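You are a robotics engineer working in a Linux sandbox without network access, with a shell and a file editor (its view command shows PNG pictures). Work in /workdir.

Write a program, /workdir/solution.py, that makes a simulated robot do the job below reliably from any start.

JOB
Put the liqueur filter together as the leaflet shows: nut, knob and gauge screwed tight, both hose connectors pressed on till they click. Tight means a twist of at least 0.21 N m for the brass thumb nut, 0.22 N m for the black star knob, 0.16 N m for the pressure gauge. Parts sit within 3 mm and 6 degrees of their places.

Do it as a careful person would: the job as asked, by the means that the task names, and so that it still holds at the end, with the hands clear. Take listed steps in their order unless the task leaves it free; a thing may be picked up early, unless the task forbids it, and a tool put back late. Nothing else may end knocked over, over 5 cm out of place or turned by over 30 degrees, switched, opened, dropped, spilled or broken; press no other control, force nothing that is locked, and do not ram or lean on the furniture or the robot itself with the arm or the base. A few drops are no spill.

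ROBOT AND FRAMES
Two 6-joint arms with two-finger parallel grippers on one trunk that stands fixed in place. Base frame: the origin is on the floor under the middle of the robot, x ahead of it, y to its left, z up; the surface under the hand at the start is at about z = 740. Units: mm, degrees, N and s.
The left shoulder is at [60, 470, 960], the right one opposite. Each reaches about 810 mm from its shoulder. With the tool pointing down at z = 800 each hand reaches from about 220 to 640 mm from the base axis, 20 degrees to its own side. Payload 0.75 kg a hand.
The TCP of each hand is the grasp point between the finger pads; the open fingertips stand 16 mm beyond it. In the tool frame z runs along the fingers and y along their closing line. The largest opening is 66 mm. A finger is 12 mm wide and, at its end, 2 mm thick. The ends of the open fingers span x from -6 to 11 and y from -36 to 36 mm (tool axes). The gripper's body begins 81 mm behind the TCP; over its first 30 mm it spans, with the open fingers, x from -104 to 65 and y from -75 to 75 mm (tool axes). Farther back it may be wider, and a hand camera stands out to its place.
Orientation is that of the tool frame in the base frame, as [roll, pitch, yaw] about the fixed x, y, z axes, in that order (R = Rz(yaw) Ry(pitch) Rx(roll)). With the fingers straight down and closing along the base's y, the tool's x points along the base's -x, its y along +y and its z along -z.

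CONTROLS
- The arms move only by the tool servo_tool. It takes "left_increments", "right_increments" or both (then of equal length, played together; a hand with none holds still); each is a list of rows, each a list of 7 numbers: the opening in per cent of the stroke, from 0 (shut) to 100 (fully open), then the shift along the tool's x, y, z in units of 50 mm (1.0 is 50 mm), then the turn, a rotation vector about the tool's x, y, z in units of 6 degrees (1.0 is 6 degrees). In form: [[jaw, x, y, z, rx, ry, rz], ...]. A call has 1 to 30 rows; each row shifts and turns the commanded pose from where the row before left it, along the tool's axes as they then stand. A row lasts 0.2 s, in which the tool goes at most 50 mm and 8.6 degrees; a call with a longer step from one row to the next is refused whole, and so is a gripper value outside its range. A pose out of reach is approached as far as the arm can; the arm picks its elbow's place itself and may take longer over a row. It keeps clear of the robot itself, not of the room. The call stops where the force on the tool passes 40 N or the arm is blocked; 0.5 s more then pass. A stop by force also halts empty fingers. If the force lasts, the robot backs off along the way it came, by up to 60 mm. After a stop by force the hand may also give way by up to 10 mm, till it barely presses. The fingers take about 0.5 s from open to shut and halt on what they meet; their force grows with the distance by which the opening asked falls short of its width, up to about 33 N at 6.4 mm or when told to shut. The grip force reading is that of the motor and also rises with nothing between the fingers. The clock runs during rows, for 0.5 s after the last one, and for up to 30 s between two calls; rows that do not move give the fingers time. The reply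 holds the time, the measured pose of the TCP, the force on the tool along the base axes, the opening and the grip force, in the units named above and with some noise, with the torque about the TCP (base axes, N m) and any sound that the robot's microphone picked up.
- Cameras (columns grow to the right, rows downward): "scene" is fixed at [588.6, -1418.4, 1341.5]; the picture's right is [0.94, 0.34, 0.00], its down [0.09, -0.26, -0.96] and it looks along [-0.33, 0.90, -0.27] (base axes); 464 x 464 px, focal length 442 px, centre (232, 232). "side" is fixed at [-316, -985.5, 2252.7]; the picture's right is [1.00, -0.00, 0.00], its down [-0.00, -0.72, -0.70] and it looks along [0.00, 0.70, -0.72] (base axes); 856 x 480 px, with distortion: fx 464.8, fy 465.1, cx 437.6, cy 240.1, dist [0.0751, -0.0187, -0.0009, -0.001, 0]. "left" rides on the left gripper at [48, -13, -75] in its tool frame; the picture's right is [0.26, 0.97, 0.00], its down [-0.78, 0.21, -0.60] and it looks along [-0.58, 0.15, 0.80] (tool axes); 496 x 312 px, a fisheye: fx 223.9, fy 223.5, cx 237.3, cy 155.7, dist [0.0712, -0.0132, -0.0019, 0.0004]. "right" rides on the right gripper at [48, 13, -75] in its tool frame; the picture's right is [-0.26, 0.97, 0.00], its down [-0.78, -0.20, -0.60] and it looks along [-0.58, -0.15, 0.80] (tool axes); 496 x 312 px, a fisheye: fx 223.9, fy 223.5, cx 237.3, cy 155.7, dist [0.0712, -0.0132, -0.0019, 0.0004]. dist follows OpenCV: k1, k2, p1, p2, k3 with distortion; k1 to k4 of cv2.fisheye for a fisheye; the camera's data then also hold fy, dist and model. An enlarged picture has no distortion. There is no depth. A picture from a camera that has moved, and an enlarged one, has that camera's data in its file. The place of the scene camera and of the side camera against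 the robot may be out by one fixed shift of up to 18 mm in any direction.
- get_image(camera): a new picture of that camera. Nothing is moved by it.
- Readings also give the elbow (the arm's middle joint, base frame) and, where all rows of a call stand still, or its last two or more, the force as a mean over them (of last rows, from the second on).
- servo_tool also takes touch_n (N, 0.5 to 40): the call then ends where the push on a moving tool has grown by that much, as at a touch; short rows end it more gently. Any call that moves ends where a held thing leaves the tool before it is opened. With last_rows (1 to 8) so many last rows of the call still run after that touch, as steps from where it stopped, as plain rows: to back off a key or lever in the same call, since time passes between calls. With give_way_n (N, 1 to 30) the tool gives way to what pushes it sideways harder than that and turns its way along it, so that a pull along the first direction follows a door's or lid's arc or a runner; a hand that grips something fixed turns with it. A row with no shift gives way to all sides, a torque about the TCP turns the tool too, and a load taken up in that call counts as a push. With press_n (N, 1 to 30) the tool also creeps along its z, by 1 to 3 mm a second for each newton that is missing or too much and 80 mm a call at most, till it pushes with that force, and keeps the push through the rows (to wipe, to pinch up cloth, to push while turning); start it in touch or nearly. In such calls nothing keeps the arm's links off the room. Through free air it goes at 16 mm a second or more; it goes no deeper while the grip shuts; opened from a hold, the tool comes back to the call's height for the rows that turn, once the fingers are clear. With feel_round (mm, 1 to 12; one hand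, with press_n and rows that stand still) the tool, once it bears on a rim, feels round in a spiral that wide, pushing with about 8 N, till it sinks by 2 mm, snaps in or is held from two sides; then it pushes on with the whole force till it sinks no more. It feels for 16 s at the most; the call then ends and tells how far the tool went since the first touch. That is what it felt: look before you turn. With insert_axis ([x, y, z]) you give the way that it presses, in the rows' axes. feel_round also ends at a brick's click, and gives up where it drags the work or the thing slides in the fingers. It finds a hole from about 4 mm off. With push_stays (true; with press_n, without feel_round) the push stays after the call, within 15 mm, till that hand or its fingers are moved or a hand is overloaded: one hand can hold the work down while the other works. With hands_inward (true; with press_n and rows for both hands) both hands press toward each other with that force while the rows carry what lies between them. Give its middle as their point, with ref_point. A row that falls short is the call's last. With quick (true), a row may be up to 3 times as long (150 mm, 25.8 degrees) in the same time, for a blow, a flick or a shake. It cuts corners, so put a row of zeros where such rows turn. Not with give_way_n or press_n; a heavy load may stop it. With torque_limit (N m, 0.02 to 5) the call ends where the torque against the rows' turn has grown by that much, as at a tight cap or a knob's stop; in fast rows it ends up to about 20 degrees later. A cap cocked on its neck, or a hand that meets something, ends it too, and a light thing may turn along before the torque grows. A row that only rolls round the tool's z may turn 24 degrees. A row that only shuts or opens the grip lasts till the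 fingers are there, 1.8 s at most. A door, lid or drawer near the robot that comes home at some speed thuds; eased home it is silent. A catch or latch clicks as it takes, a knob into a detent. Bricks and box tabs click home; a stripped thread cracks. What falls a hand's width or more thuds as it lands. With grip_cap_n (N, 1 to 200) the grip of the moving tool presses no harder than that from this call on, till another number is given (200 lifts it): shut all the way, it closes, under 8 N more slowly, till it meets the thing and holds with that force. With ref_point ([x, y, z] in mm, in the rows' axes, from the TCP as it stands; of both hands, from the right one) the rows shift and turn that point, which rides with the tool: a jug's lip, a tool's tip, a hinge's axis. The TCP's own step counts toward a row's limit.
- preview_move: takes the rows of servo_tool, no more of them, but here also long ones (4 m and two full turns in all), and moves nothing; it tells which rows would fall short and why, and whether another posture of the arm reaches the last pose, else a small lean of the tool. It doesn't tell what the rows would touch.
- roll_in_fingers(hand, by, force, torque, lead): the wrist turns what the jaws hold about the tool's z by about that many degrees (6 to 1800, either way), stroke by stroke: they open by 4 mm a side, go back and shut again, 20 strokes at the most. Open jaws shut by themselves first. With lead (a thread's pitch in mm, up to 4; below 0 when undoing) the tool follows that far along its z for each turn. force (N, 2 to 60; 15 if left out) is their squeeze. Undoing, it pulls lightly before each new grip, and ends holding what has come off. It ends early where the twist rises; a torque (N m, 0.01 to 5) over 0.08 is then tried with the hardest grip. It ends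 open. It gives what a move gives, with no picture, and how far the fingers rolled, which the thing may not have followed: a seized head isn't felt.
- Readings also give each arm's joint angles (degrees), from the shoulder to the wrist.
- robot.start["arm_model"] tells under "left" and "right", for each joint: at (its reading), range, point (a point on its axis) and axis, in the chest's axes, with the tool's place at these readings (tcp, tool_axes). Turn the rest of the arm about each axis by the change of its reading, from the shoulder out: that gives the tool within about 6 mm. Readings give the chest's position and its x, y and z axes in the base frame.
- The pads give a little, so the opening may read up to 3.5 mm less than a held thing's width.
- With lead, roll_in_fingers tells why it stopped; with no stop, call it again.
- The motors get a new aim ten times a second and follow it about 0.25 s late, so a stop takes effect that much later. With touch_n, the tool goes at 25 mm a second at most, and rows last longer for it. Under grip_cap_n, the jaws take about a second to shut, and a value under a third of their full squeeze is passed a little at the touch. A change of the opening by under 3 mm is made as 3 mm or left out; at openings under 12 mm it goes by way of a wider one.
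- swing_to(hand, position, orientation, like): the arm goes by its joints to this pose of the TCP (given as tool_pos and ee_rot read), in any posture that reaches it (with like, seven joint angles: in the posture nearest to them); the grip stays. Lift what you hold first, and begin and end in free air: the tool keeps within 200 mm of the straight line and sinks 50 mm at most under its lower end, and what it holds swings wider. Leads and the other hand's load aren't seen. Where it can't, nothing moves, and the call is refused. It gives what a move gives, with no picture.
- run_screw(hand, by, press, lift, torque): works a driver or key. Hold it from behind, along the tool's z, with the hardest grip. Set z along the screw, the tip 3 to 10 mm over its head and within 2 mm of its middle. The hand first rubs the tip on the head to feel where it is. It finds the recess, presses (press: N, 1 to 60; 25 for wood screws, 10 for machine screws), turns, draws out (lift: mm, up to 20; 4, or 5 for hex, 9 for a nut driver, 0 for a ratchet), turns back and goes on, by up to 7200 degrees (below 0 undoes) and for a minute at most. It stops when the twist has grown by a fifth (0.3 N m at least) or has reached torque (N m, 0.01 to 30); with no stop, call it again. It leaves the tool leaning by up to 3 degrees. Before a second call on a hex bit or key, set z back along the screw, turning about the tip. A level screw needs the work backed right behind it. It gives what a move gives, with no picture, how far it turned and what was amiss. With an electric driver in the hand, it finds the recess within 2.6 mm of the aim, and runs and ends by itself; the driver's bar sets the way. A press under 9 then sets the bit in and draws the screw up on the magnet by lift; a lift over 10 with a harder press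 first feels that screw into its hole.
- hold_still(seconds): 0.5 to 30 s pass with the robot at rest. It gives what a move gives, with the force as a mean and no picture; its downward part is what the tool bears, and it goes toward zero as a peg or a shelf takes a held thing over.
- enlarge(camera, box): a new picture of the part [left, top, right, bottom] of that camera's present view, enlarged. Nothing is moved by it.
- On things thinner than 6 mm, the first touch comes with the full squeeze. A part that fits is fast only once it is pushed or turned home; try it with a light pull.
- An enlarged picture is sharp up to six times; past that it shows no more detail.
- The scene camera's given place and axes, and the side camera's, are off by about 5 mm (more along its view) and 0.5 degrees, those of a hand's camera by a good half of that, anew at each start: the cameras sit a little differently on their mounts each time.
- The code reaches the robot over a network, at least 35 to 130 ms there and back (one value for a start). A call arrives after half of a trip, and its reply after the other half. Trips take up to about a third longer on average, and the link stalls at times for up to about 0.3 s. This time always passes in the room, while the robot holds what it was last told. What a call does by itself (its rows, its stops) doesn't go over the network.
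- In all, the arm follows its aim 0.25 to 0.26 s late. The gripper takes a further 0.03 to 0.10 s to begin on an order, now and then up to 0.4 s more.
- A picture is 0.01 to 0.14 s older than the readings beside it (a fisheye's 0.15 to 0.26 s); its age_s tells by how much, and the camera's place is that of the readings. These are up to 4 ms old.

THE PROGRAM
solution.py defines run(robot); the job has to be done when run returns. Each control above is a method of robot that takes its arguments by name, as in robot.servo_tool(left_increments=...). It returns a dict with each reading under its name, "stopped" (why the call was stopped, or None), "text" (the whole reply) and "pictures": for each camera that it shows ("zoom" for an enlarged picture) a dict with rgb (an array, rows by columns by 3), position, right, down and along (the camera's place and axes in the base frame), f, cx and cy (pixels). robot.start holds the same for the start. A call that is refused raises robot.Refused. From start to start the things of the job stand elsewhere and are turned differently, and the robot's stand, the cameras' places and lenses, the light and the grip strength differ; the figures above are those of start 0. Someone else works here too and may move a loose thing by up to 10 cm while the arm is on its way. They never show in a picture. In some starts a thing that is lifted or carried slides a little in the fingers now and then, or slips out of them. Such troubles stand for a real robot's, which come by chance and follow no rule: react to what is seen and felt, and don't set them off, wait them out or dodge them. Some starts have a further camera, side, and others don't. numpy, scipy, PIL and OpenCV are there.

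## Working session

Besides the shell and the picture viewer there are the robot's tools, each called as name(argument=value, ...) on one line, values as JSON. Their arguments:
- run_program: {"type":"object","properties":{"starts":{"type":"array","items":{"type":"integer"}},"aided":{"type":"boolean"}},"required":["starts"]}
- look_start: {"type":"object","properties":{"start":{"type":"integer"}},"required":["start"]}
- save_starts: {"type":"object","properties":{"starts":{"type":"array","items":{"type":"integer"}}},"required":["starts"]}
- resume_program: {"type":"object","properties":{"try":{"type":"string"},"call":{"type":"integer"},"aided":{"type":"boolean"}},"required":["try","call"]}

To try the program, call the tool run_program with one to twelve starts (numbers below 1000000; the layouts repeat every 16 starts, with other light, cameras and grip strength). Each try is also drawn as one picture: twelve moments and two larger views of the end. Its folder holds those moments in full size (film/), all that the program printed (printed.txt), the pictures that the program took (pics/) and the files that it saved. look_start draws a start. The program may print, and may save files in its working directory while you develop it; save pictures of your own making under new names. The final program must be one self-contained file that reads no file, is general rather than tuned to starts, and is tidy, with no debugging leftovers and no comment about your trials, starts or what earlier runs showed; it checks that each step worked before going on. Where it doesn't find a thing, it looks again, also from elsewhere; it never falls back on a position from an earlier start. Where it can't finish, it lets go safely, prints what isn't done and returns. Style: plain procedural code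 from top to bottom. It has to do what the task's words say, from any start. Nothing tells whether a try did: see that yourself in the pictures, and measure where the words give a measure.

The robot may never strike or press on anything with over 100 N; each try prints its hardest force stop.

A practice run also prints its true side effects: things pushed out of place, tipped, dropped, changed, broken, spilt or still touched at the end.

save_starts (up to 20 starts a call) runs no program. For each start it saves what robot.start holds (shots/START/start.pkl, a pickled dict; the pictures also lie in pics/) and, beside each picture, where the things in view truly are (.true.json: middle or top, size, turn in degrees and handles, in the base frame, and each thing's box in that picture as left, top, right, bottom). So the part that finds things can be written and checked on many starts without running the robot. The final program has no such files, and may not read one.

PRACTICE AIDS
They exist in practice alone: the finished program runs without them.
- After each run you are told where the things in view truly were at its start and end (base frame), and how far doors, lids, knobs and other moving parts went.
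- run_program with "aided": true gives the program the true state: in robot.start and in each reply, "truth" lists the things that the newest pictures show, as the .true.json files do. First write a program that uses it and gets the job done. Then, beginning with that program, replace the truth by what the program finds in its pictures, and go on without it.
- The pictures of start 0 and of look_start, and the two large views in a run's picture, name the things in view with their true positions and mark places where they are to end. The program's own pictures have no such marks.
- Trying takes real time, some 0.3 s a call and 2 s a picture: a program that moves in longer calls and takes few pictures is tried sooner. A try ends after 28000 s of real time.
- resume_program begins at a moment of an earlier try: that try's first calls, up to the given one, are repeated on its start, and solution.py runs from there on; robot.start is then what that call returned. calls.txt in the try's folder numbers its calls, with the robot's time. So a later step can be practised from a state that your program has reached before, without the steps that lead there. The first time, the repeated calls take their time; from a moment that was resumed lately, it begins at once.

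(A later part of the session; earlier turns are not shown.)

View /workdir/dev/sheet_5010.png

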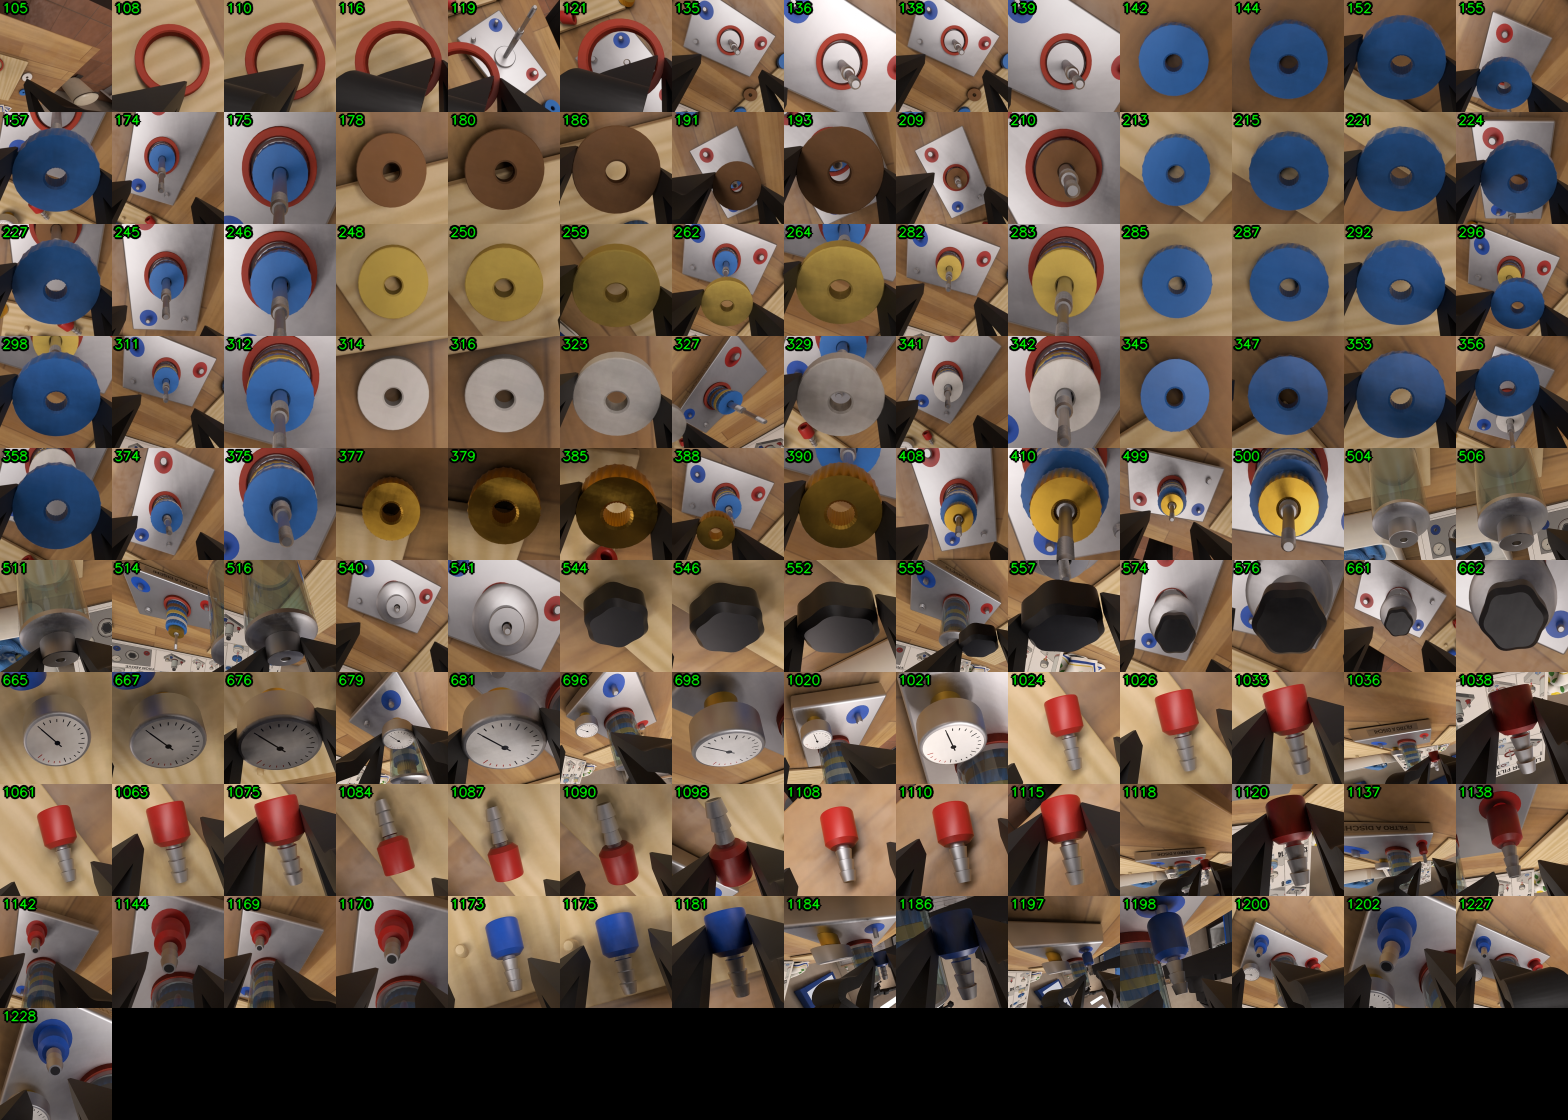

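View /workdir/dev/sheet_5011.png

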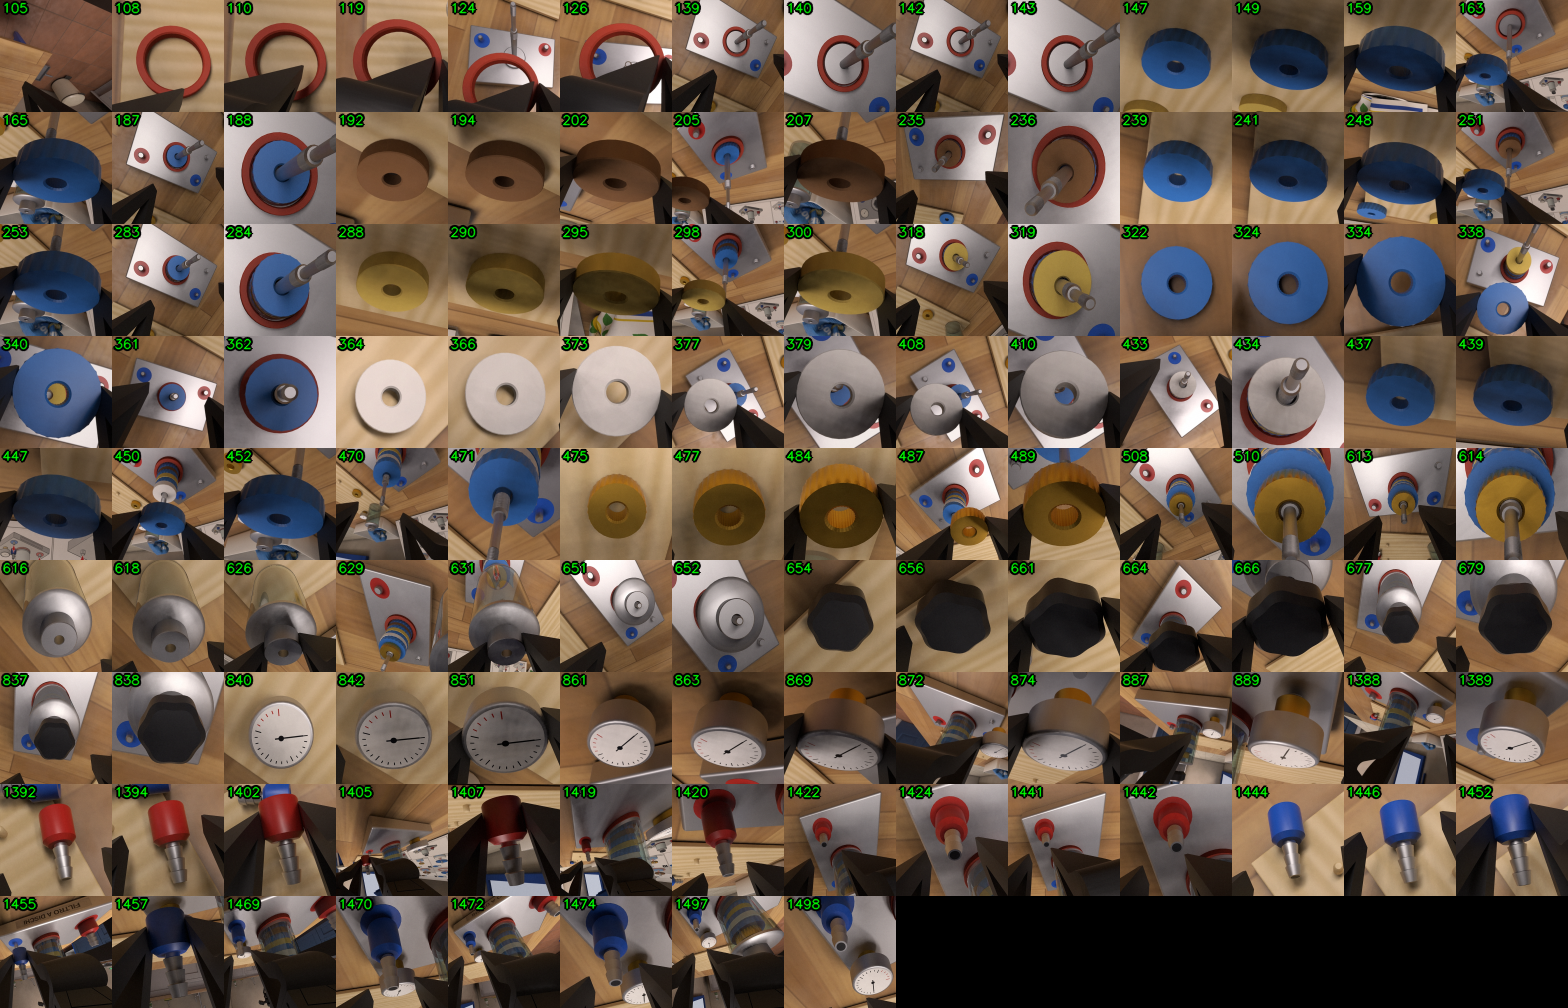

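View /workdir/dev/sheet_5022.png

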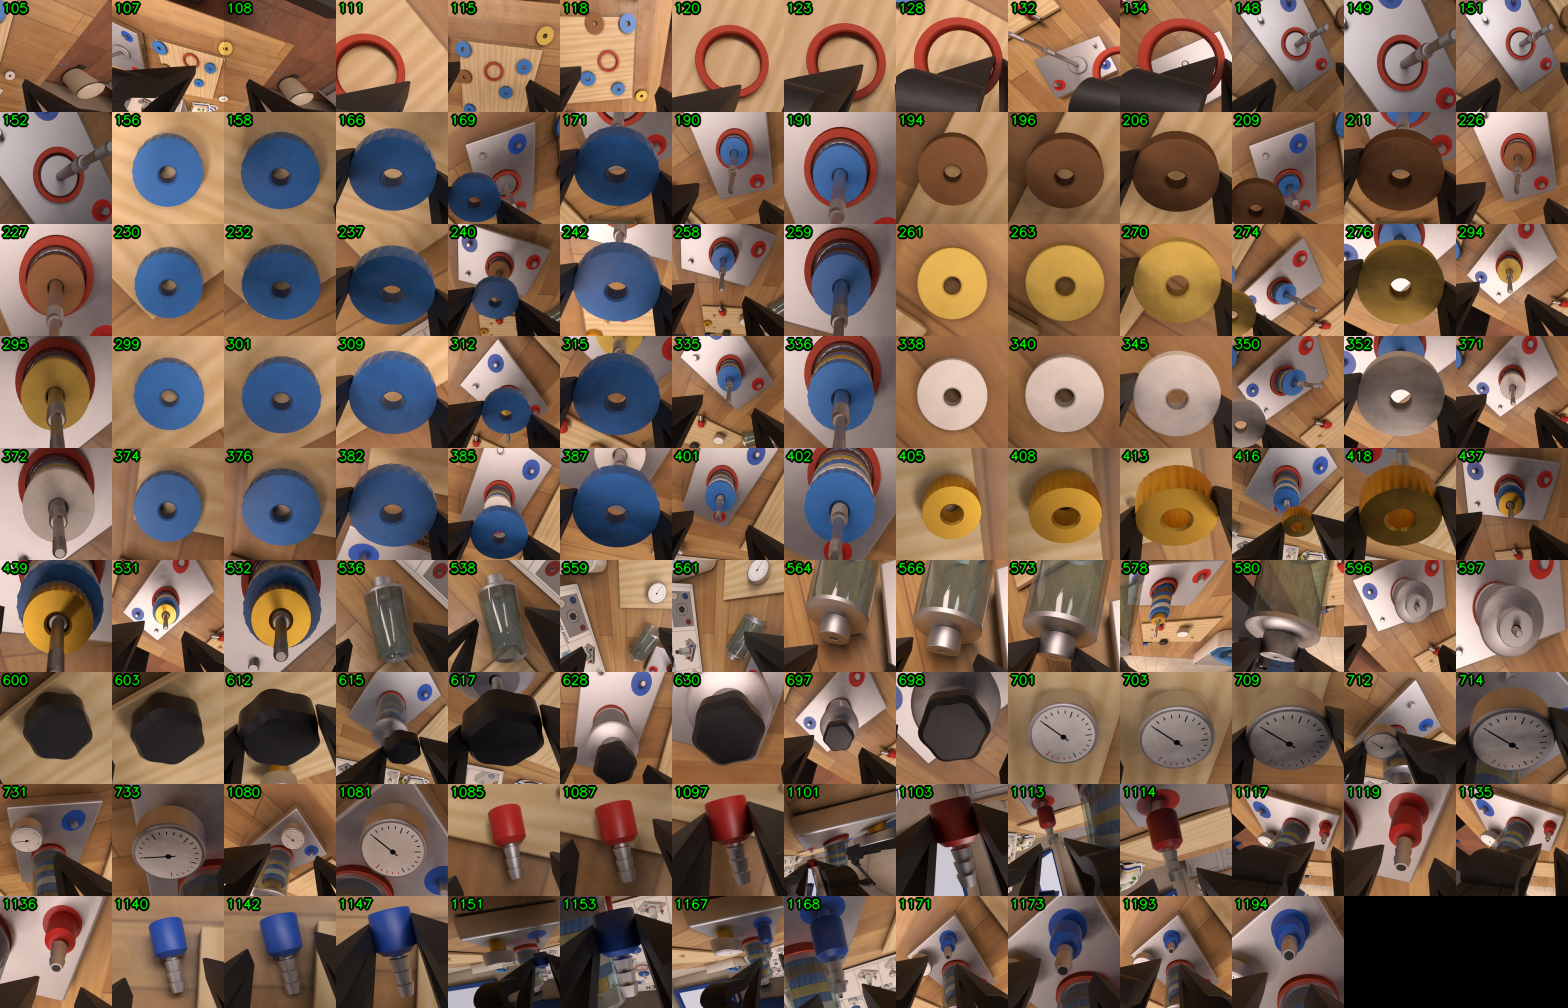

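View /workdir/dev/sheet_5008.png

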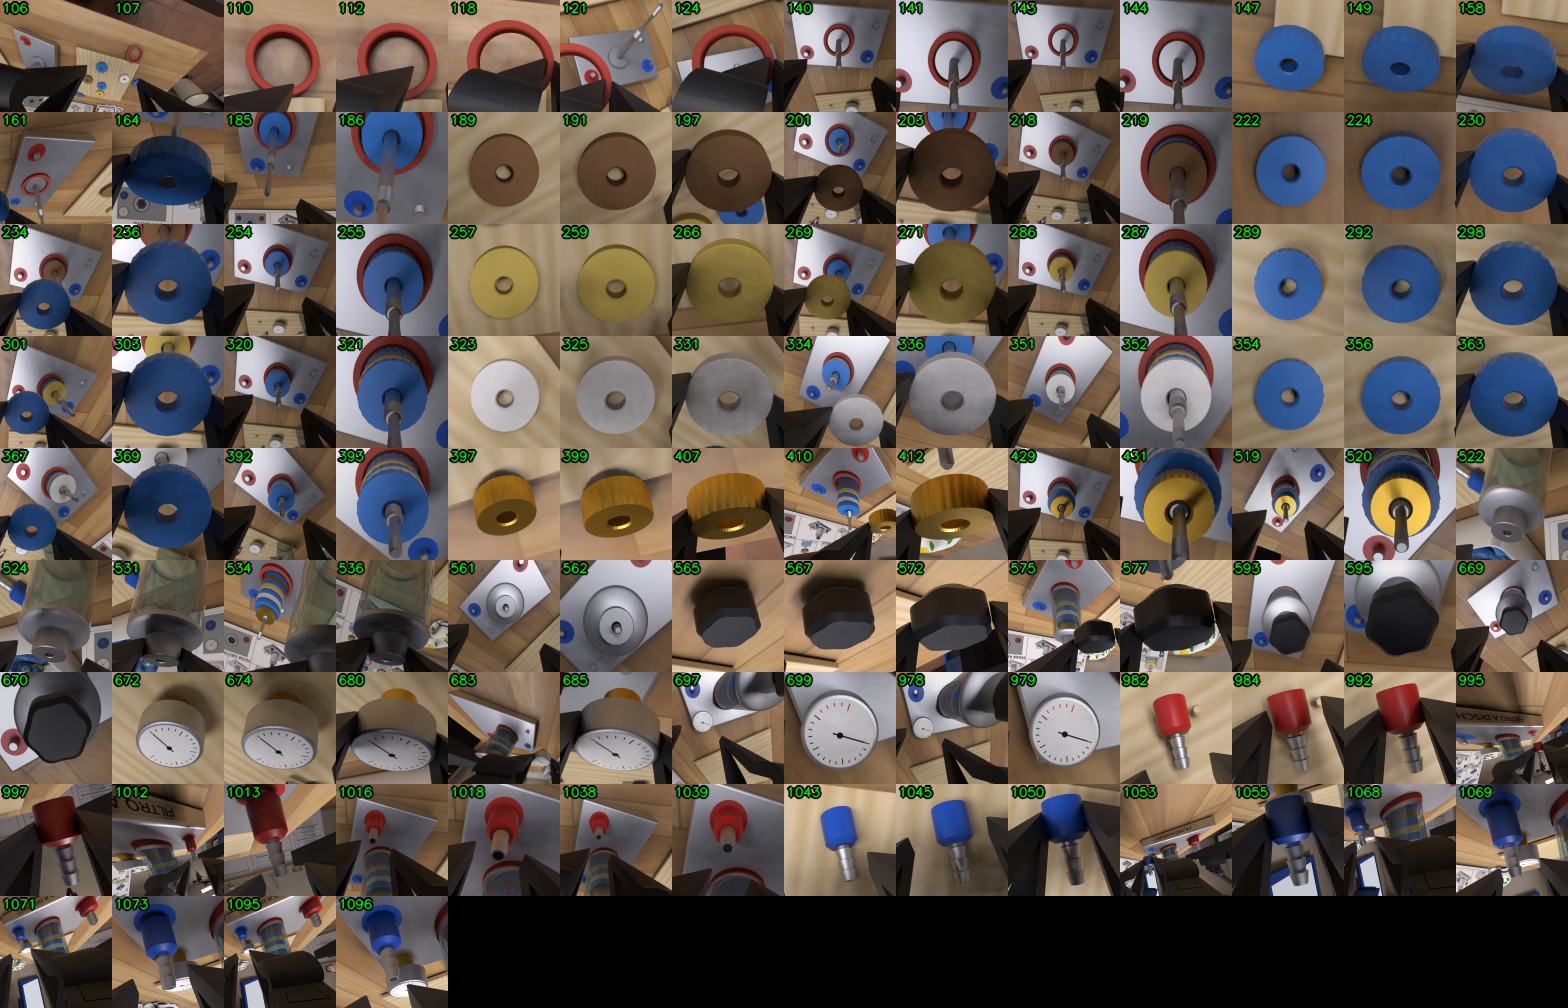

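View /workdir/dev/sheet_5009.png

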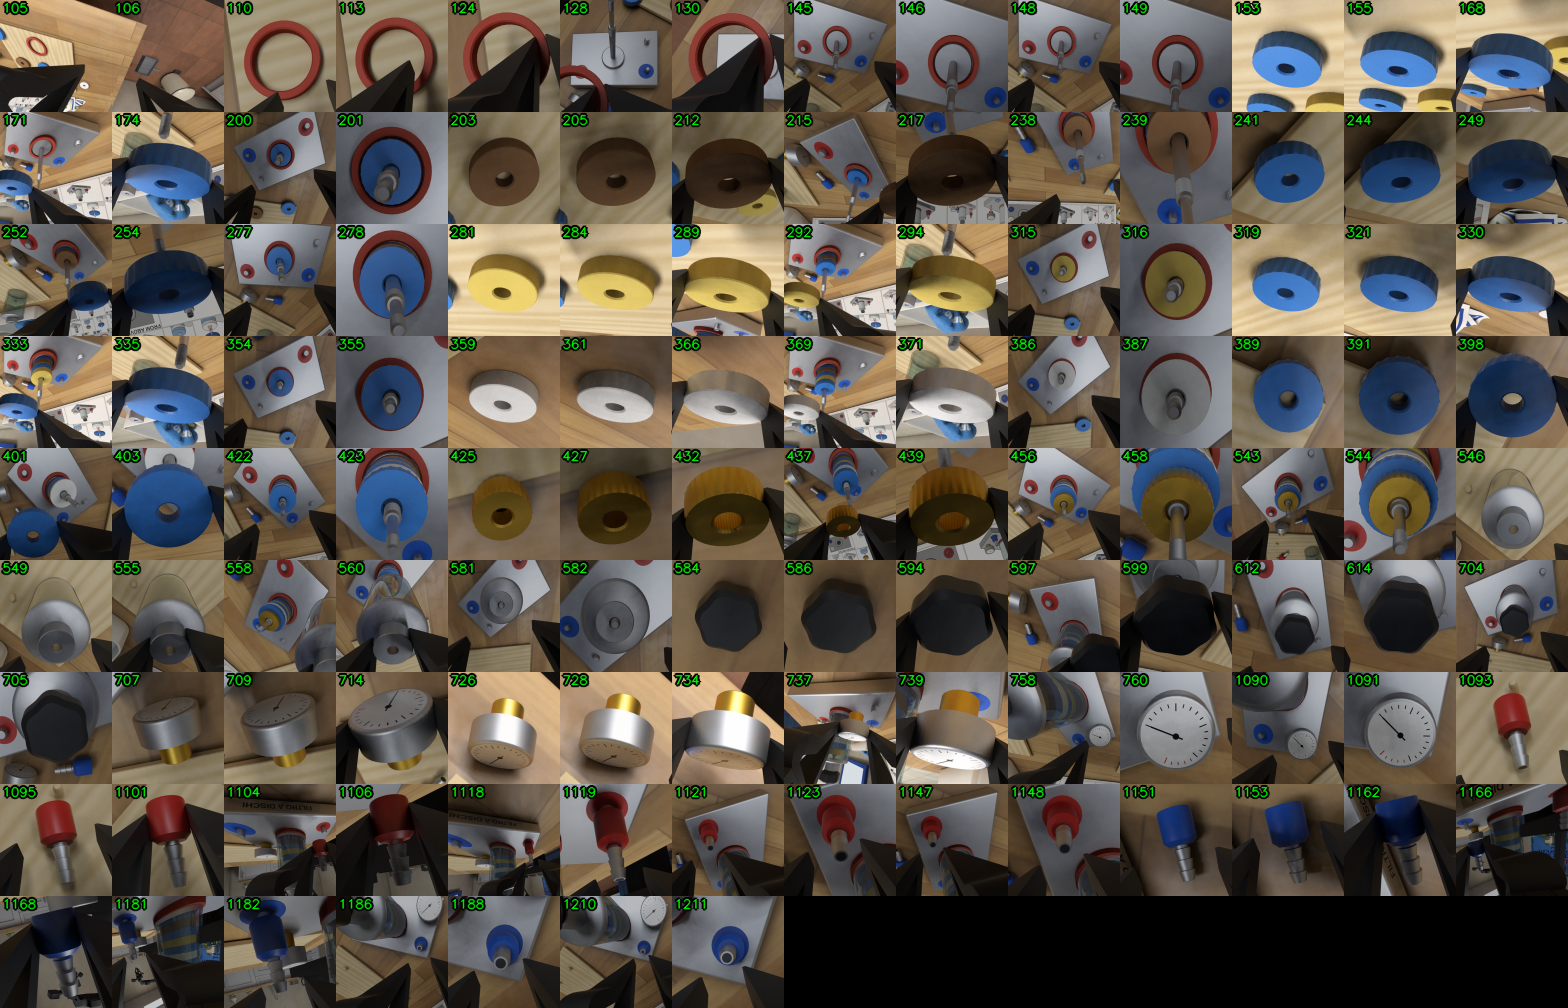

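View /workdir/dev/sheet_5012.png

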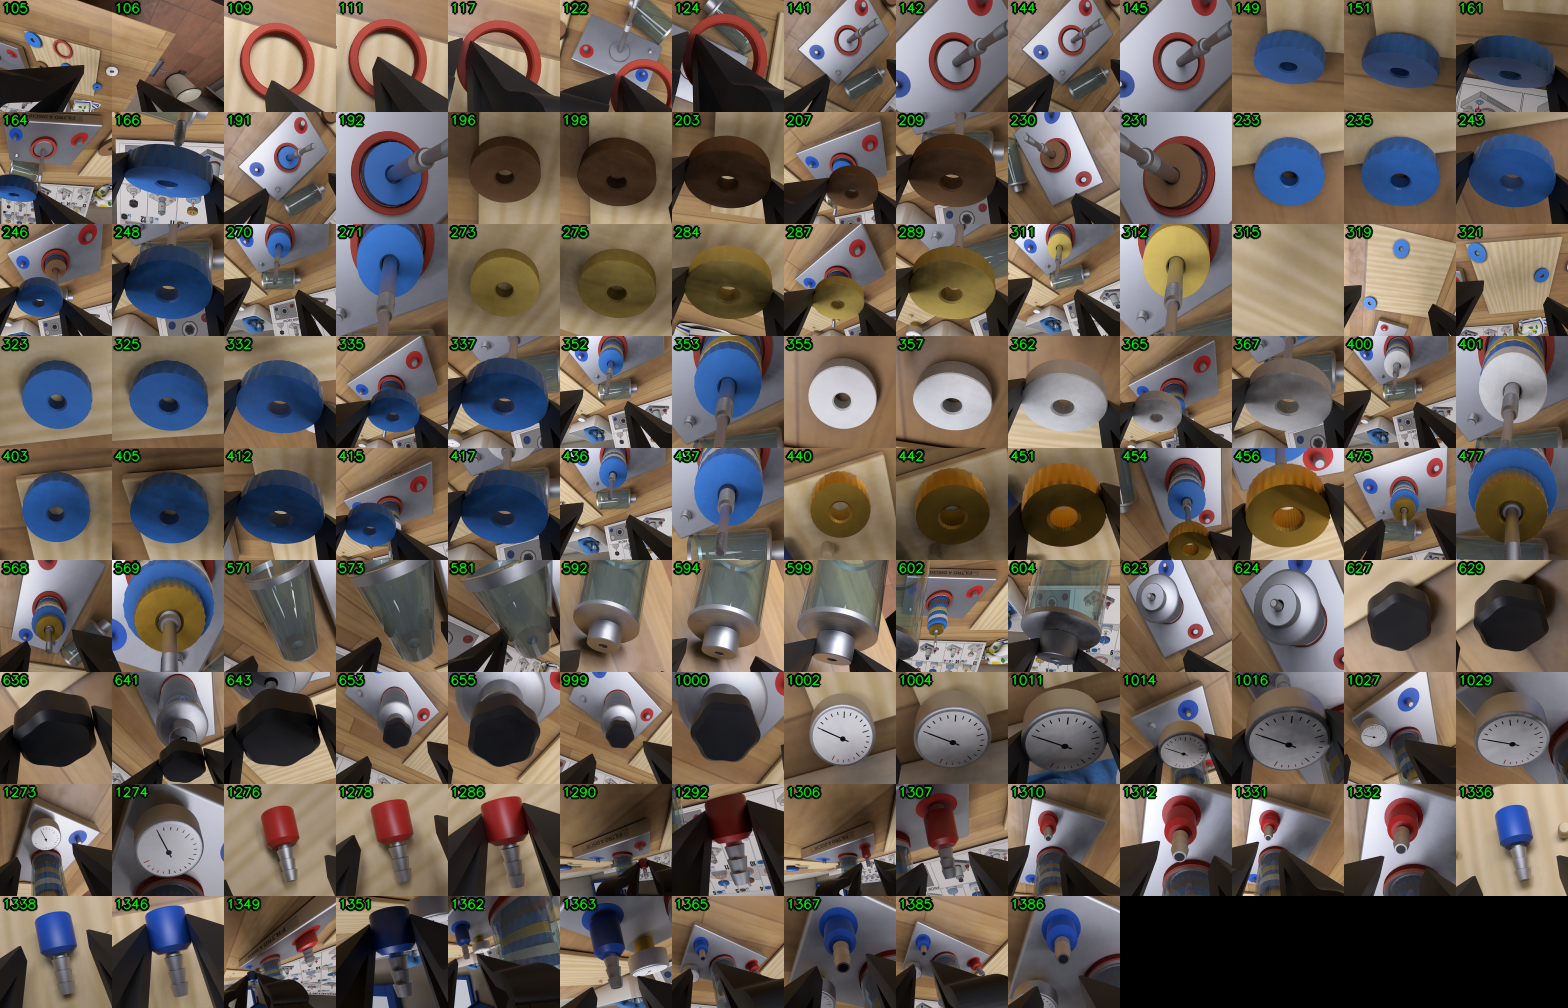

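View /workdir/dev/sheet_5014.png

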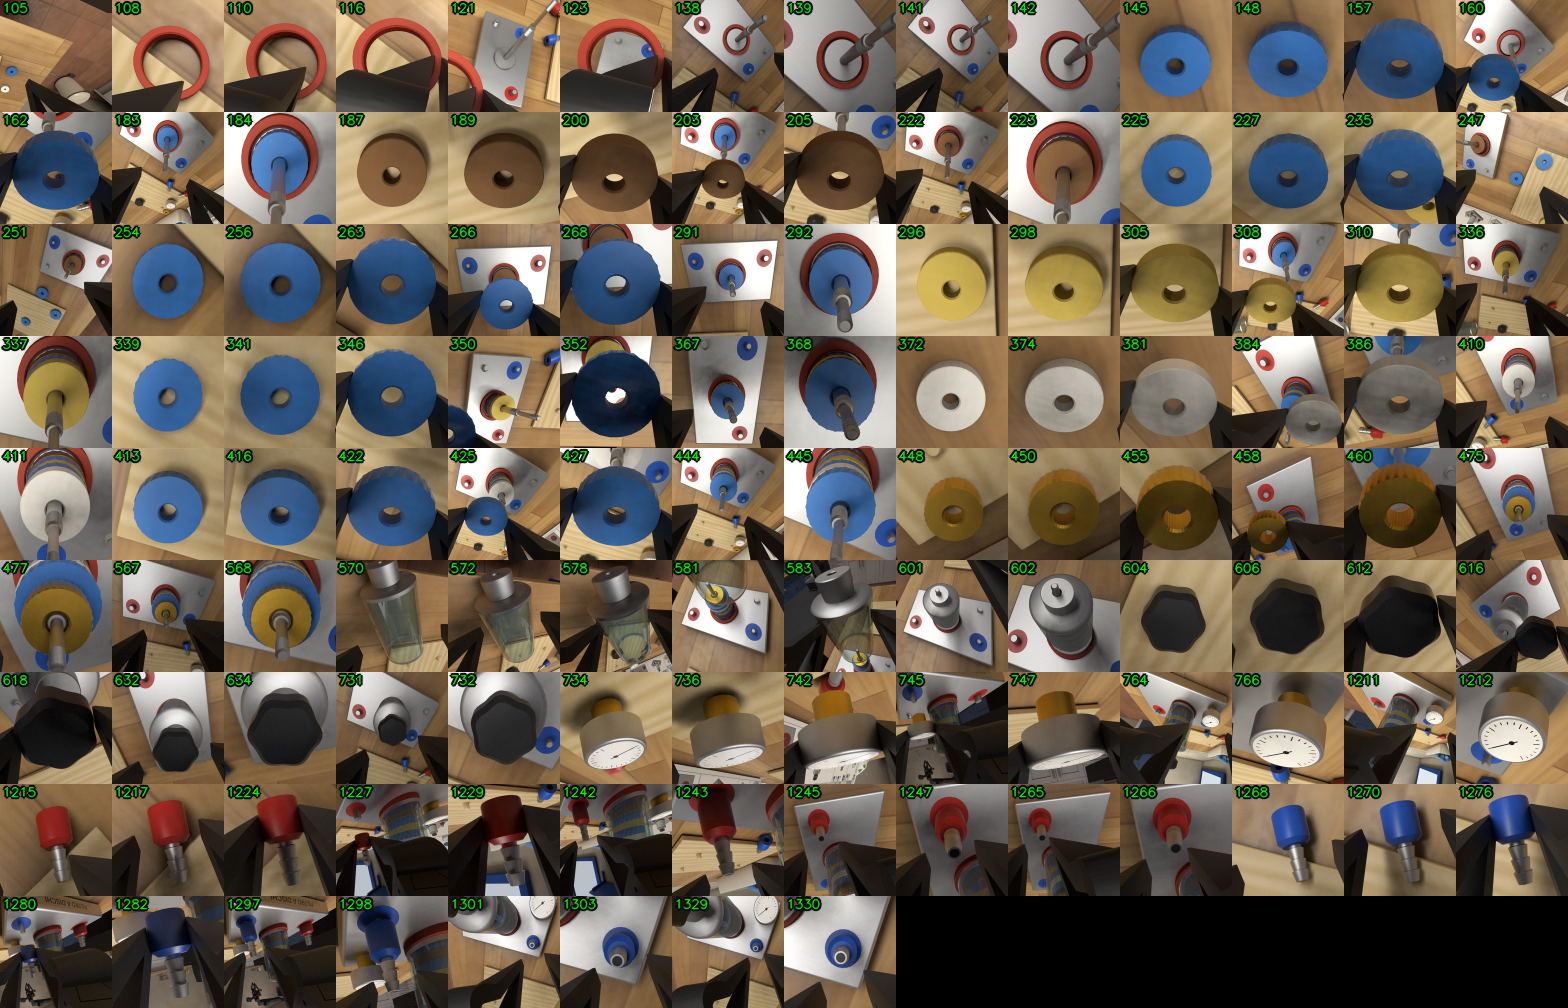

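View /workdir/dev/sheet_5015.png

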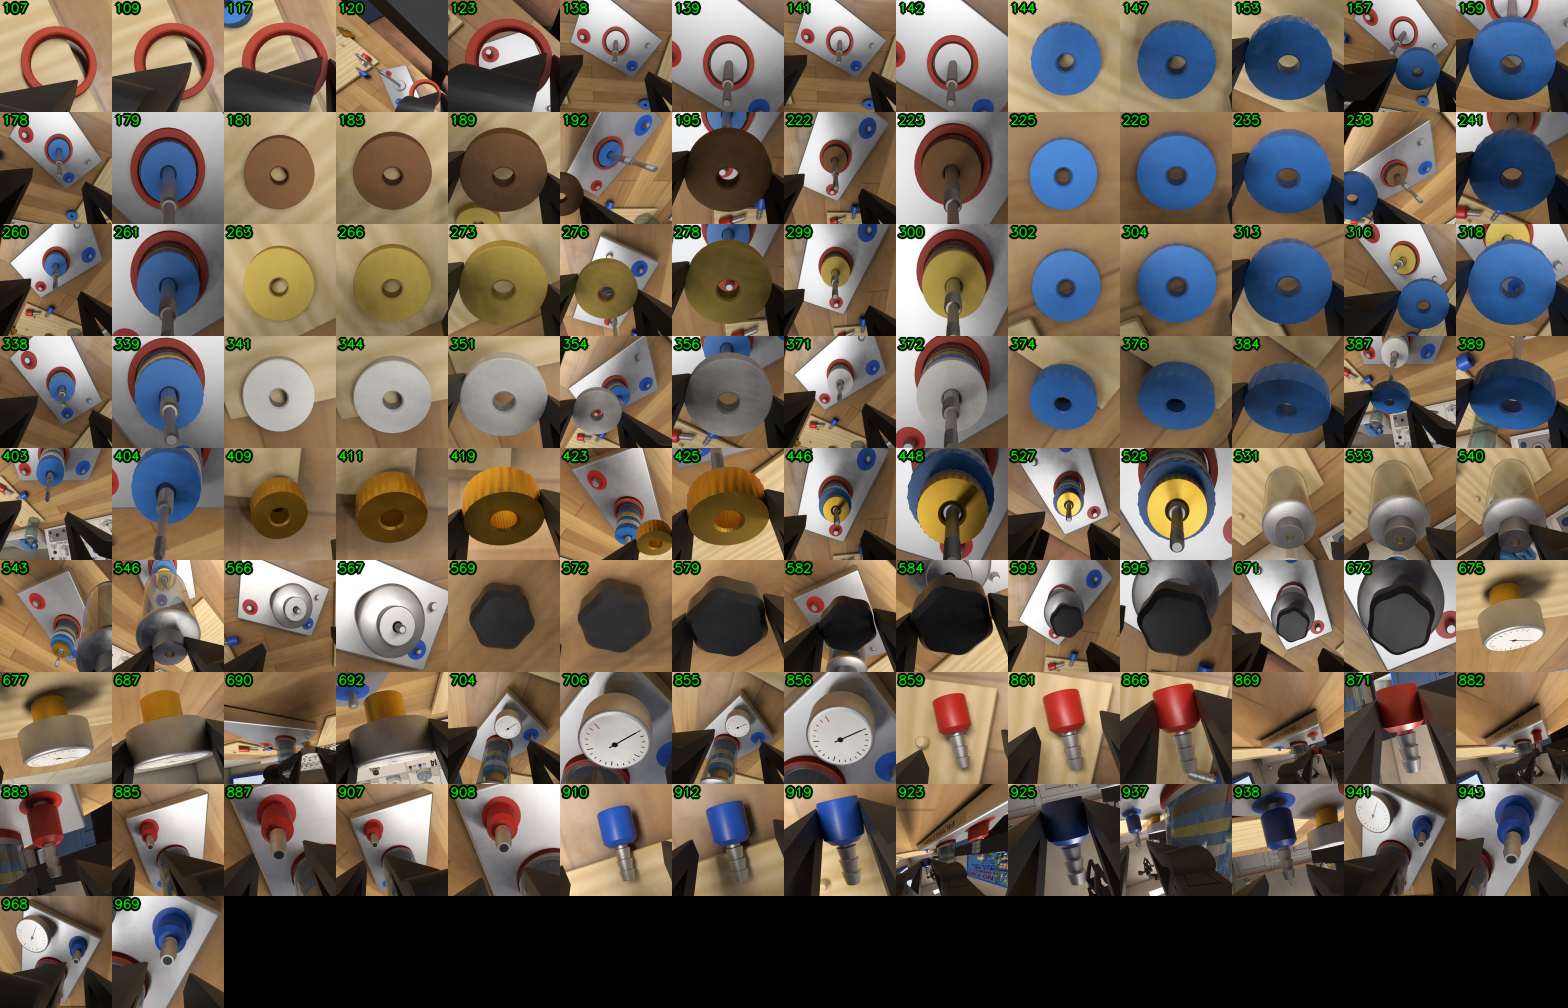

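View /workdir/dev/sheet_5016.png

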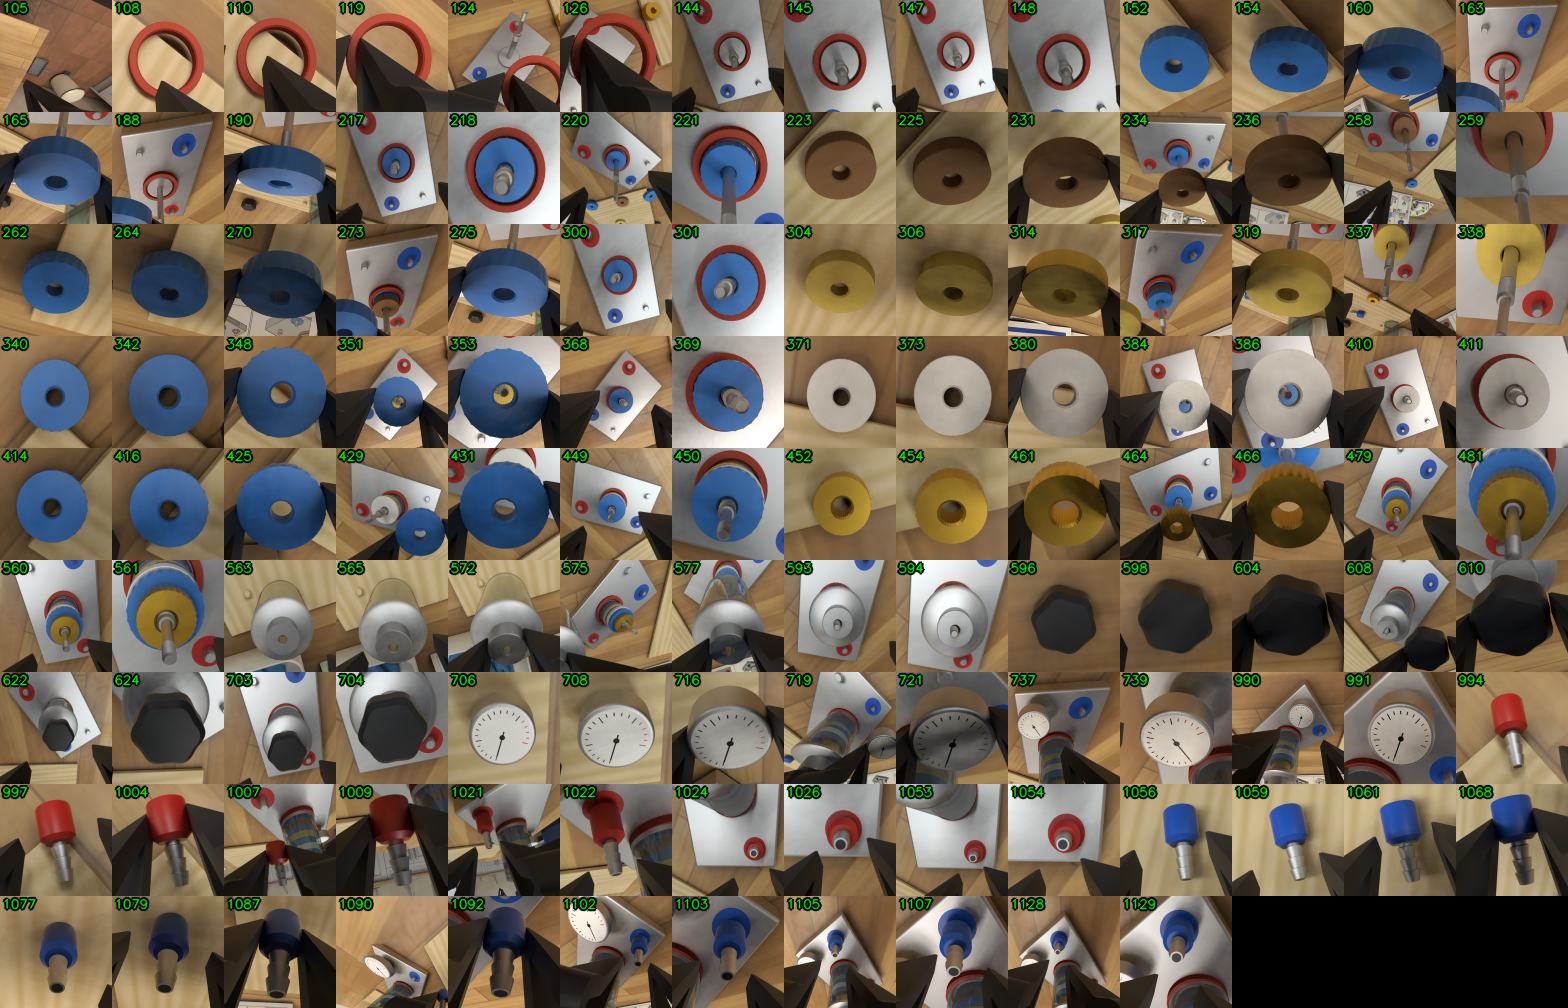

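View /workdir/dev/sheet_5019.png

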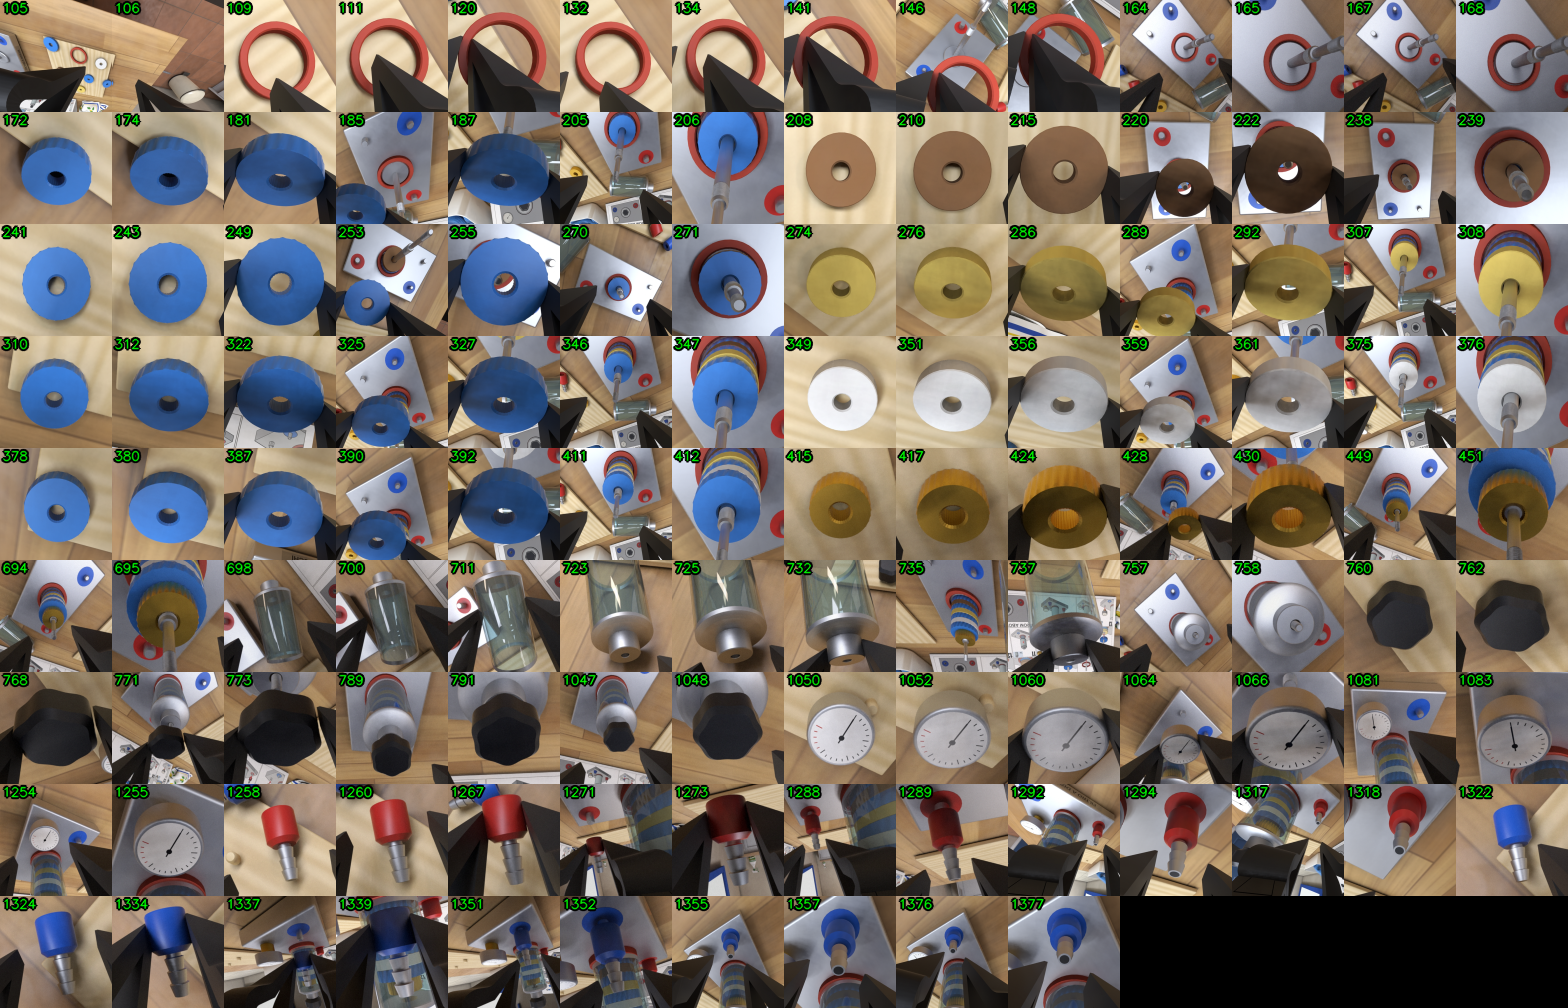

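View /workdir/dev/sheet_5023.png

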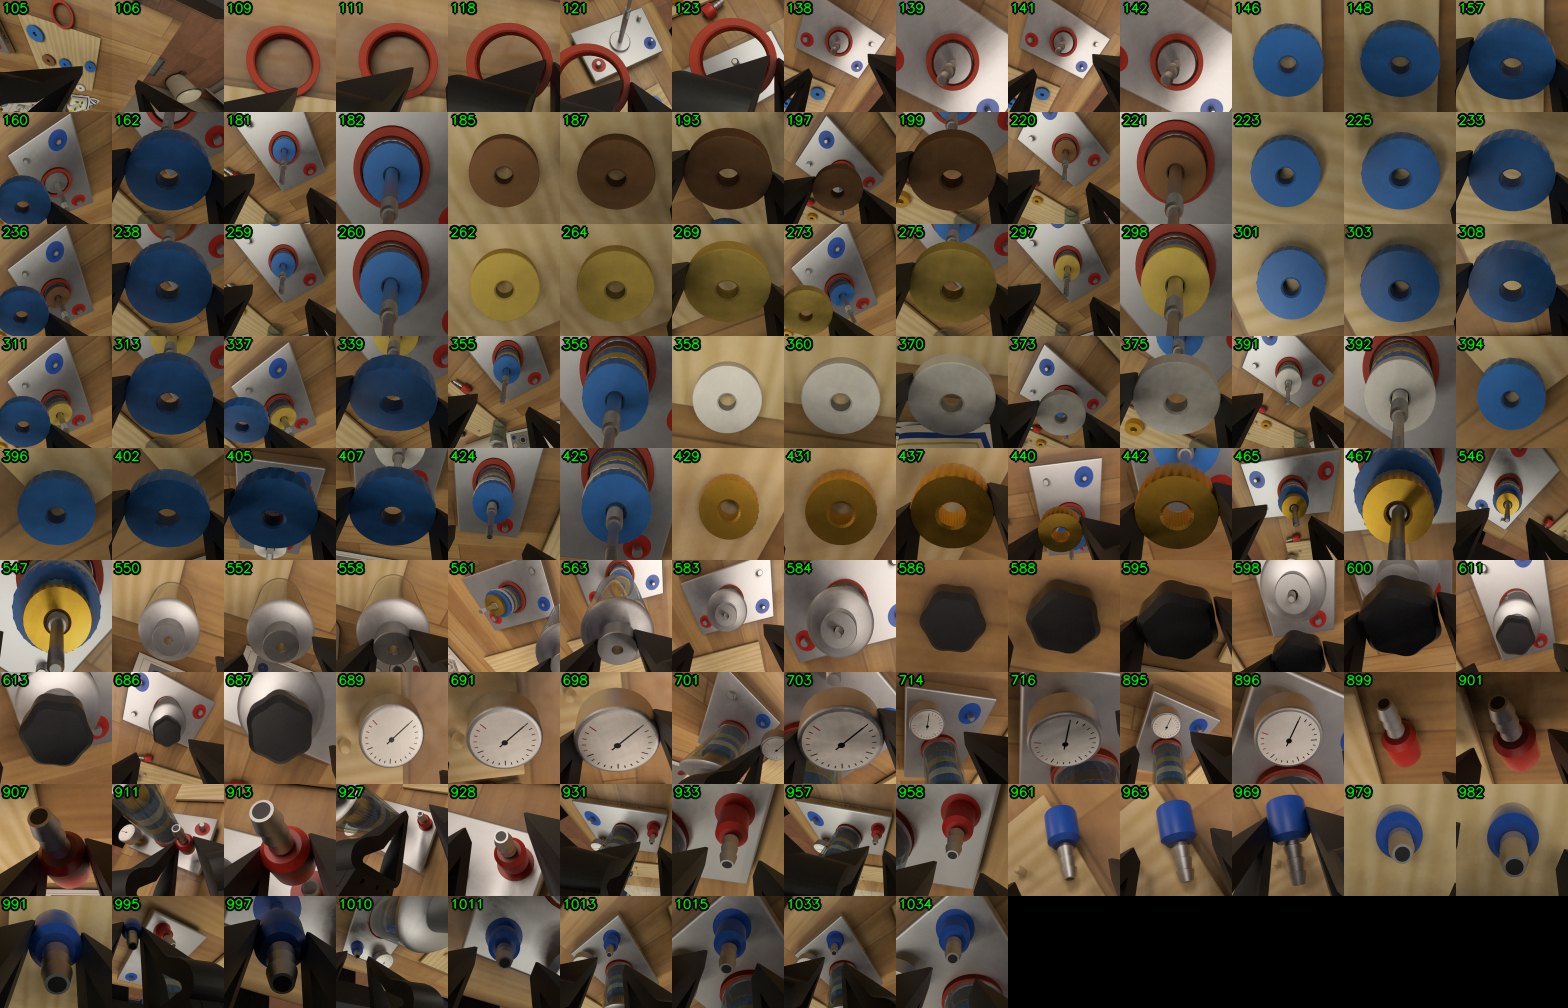

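```bash
cd /workdir && ls runs/045_start5022/pics | grep -E "^(53[4-9]|5[45][0-9]|56[0-6])_" ; cat runs/045_start5022/pics/538_zoom.json; echo; sed -n 470,520p runs/045_start5022/calls.txt | tr '\n' ';'
```

```text
536_zoom.json
536_zoom.png
538_zoom.json
538_zoom.png
554_left.json
554_left.png
559_zoom.json
559_zoom.png
561_zoom.json
561_zoom.png
564_zoom.json
564_zoom.png
566_zoom.json
566_zoom.png
{"position": [623.5, -99.3, 884.4], "right": [0.7463, -0.6642, -0.0422], "down": [-0.6595, -0.7466, 0.0882], "along": [-0.0901, -0.0381, -0.9952], "f": 331.9, "cx": 229.3, "cy": 296.0, "age_s": 0.187}
470 755.6 s servo_tool;471 756.5 s servo_tool;472 757.9 s servo_tool;473 759.1 s servo_tool;474 760.5 s servo_tool;475 761.4 s servo_tool;476 762.2 s servo_tool;477 763.0 s servo_tool;478 763.9 s servo_tool;479 764.7 s servo_tool;480 765.6 s servo_tool;481 767.0 s servo_tool;482 769.1 s servo_tool;483 769.2 s get_image;484 769.4 s enlarge;485 769.5 s enlarge;486 789.1 s servo_tool;487 794.1 s servo_tool;488 794.3 s enlarge;489 798.8 s servo_tool;490 798.9 s enlarge;491 803.3 s servo_tool;492 804.5 s servo_tool;493 805.8 s servo_tool;494 807.0 s servo_tool;495 808.1 s servo_tool;496 809.1 s servo_tool;497 810.1 s servo_tool;498 811.8 s servo_tool;499 813.6 s servo_tool;500 816.0 s servo_tool;501 817.4 s servo_tool;502 819.4 s servo_tool;503 824.0 s servo_tool;504 827.6 s servo_tool;505 829.0 s servo_tool;506 829.2 s get_image;507 832.9 s servo_tool;508 837.1 s servo_tool;509 838.8 s servo_tool;510 838.9 s enlarge;511 841.0 s servo_tool;512 841.1 s enlarge;513 853.5 s servo_tool;514 858.1 s servo_tool;515 858.2 s enlarge;516 860.7 s servo_tool;517 860.9 s enlarge;518 865.1 s servo_tool;519 866.2 s servo_tool;520 867.2 s servo_tool;
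```

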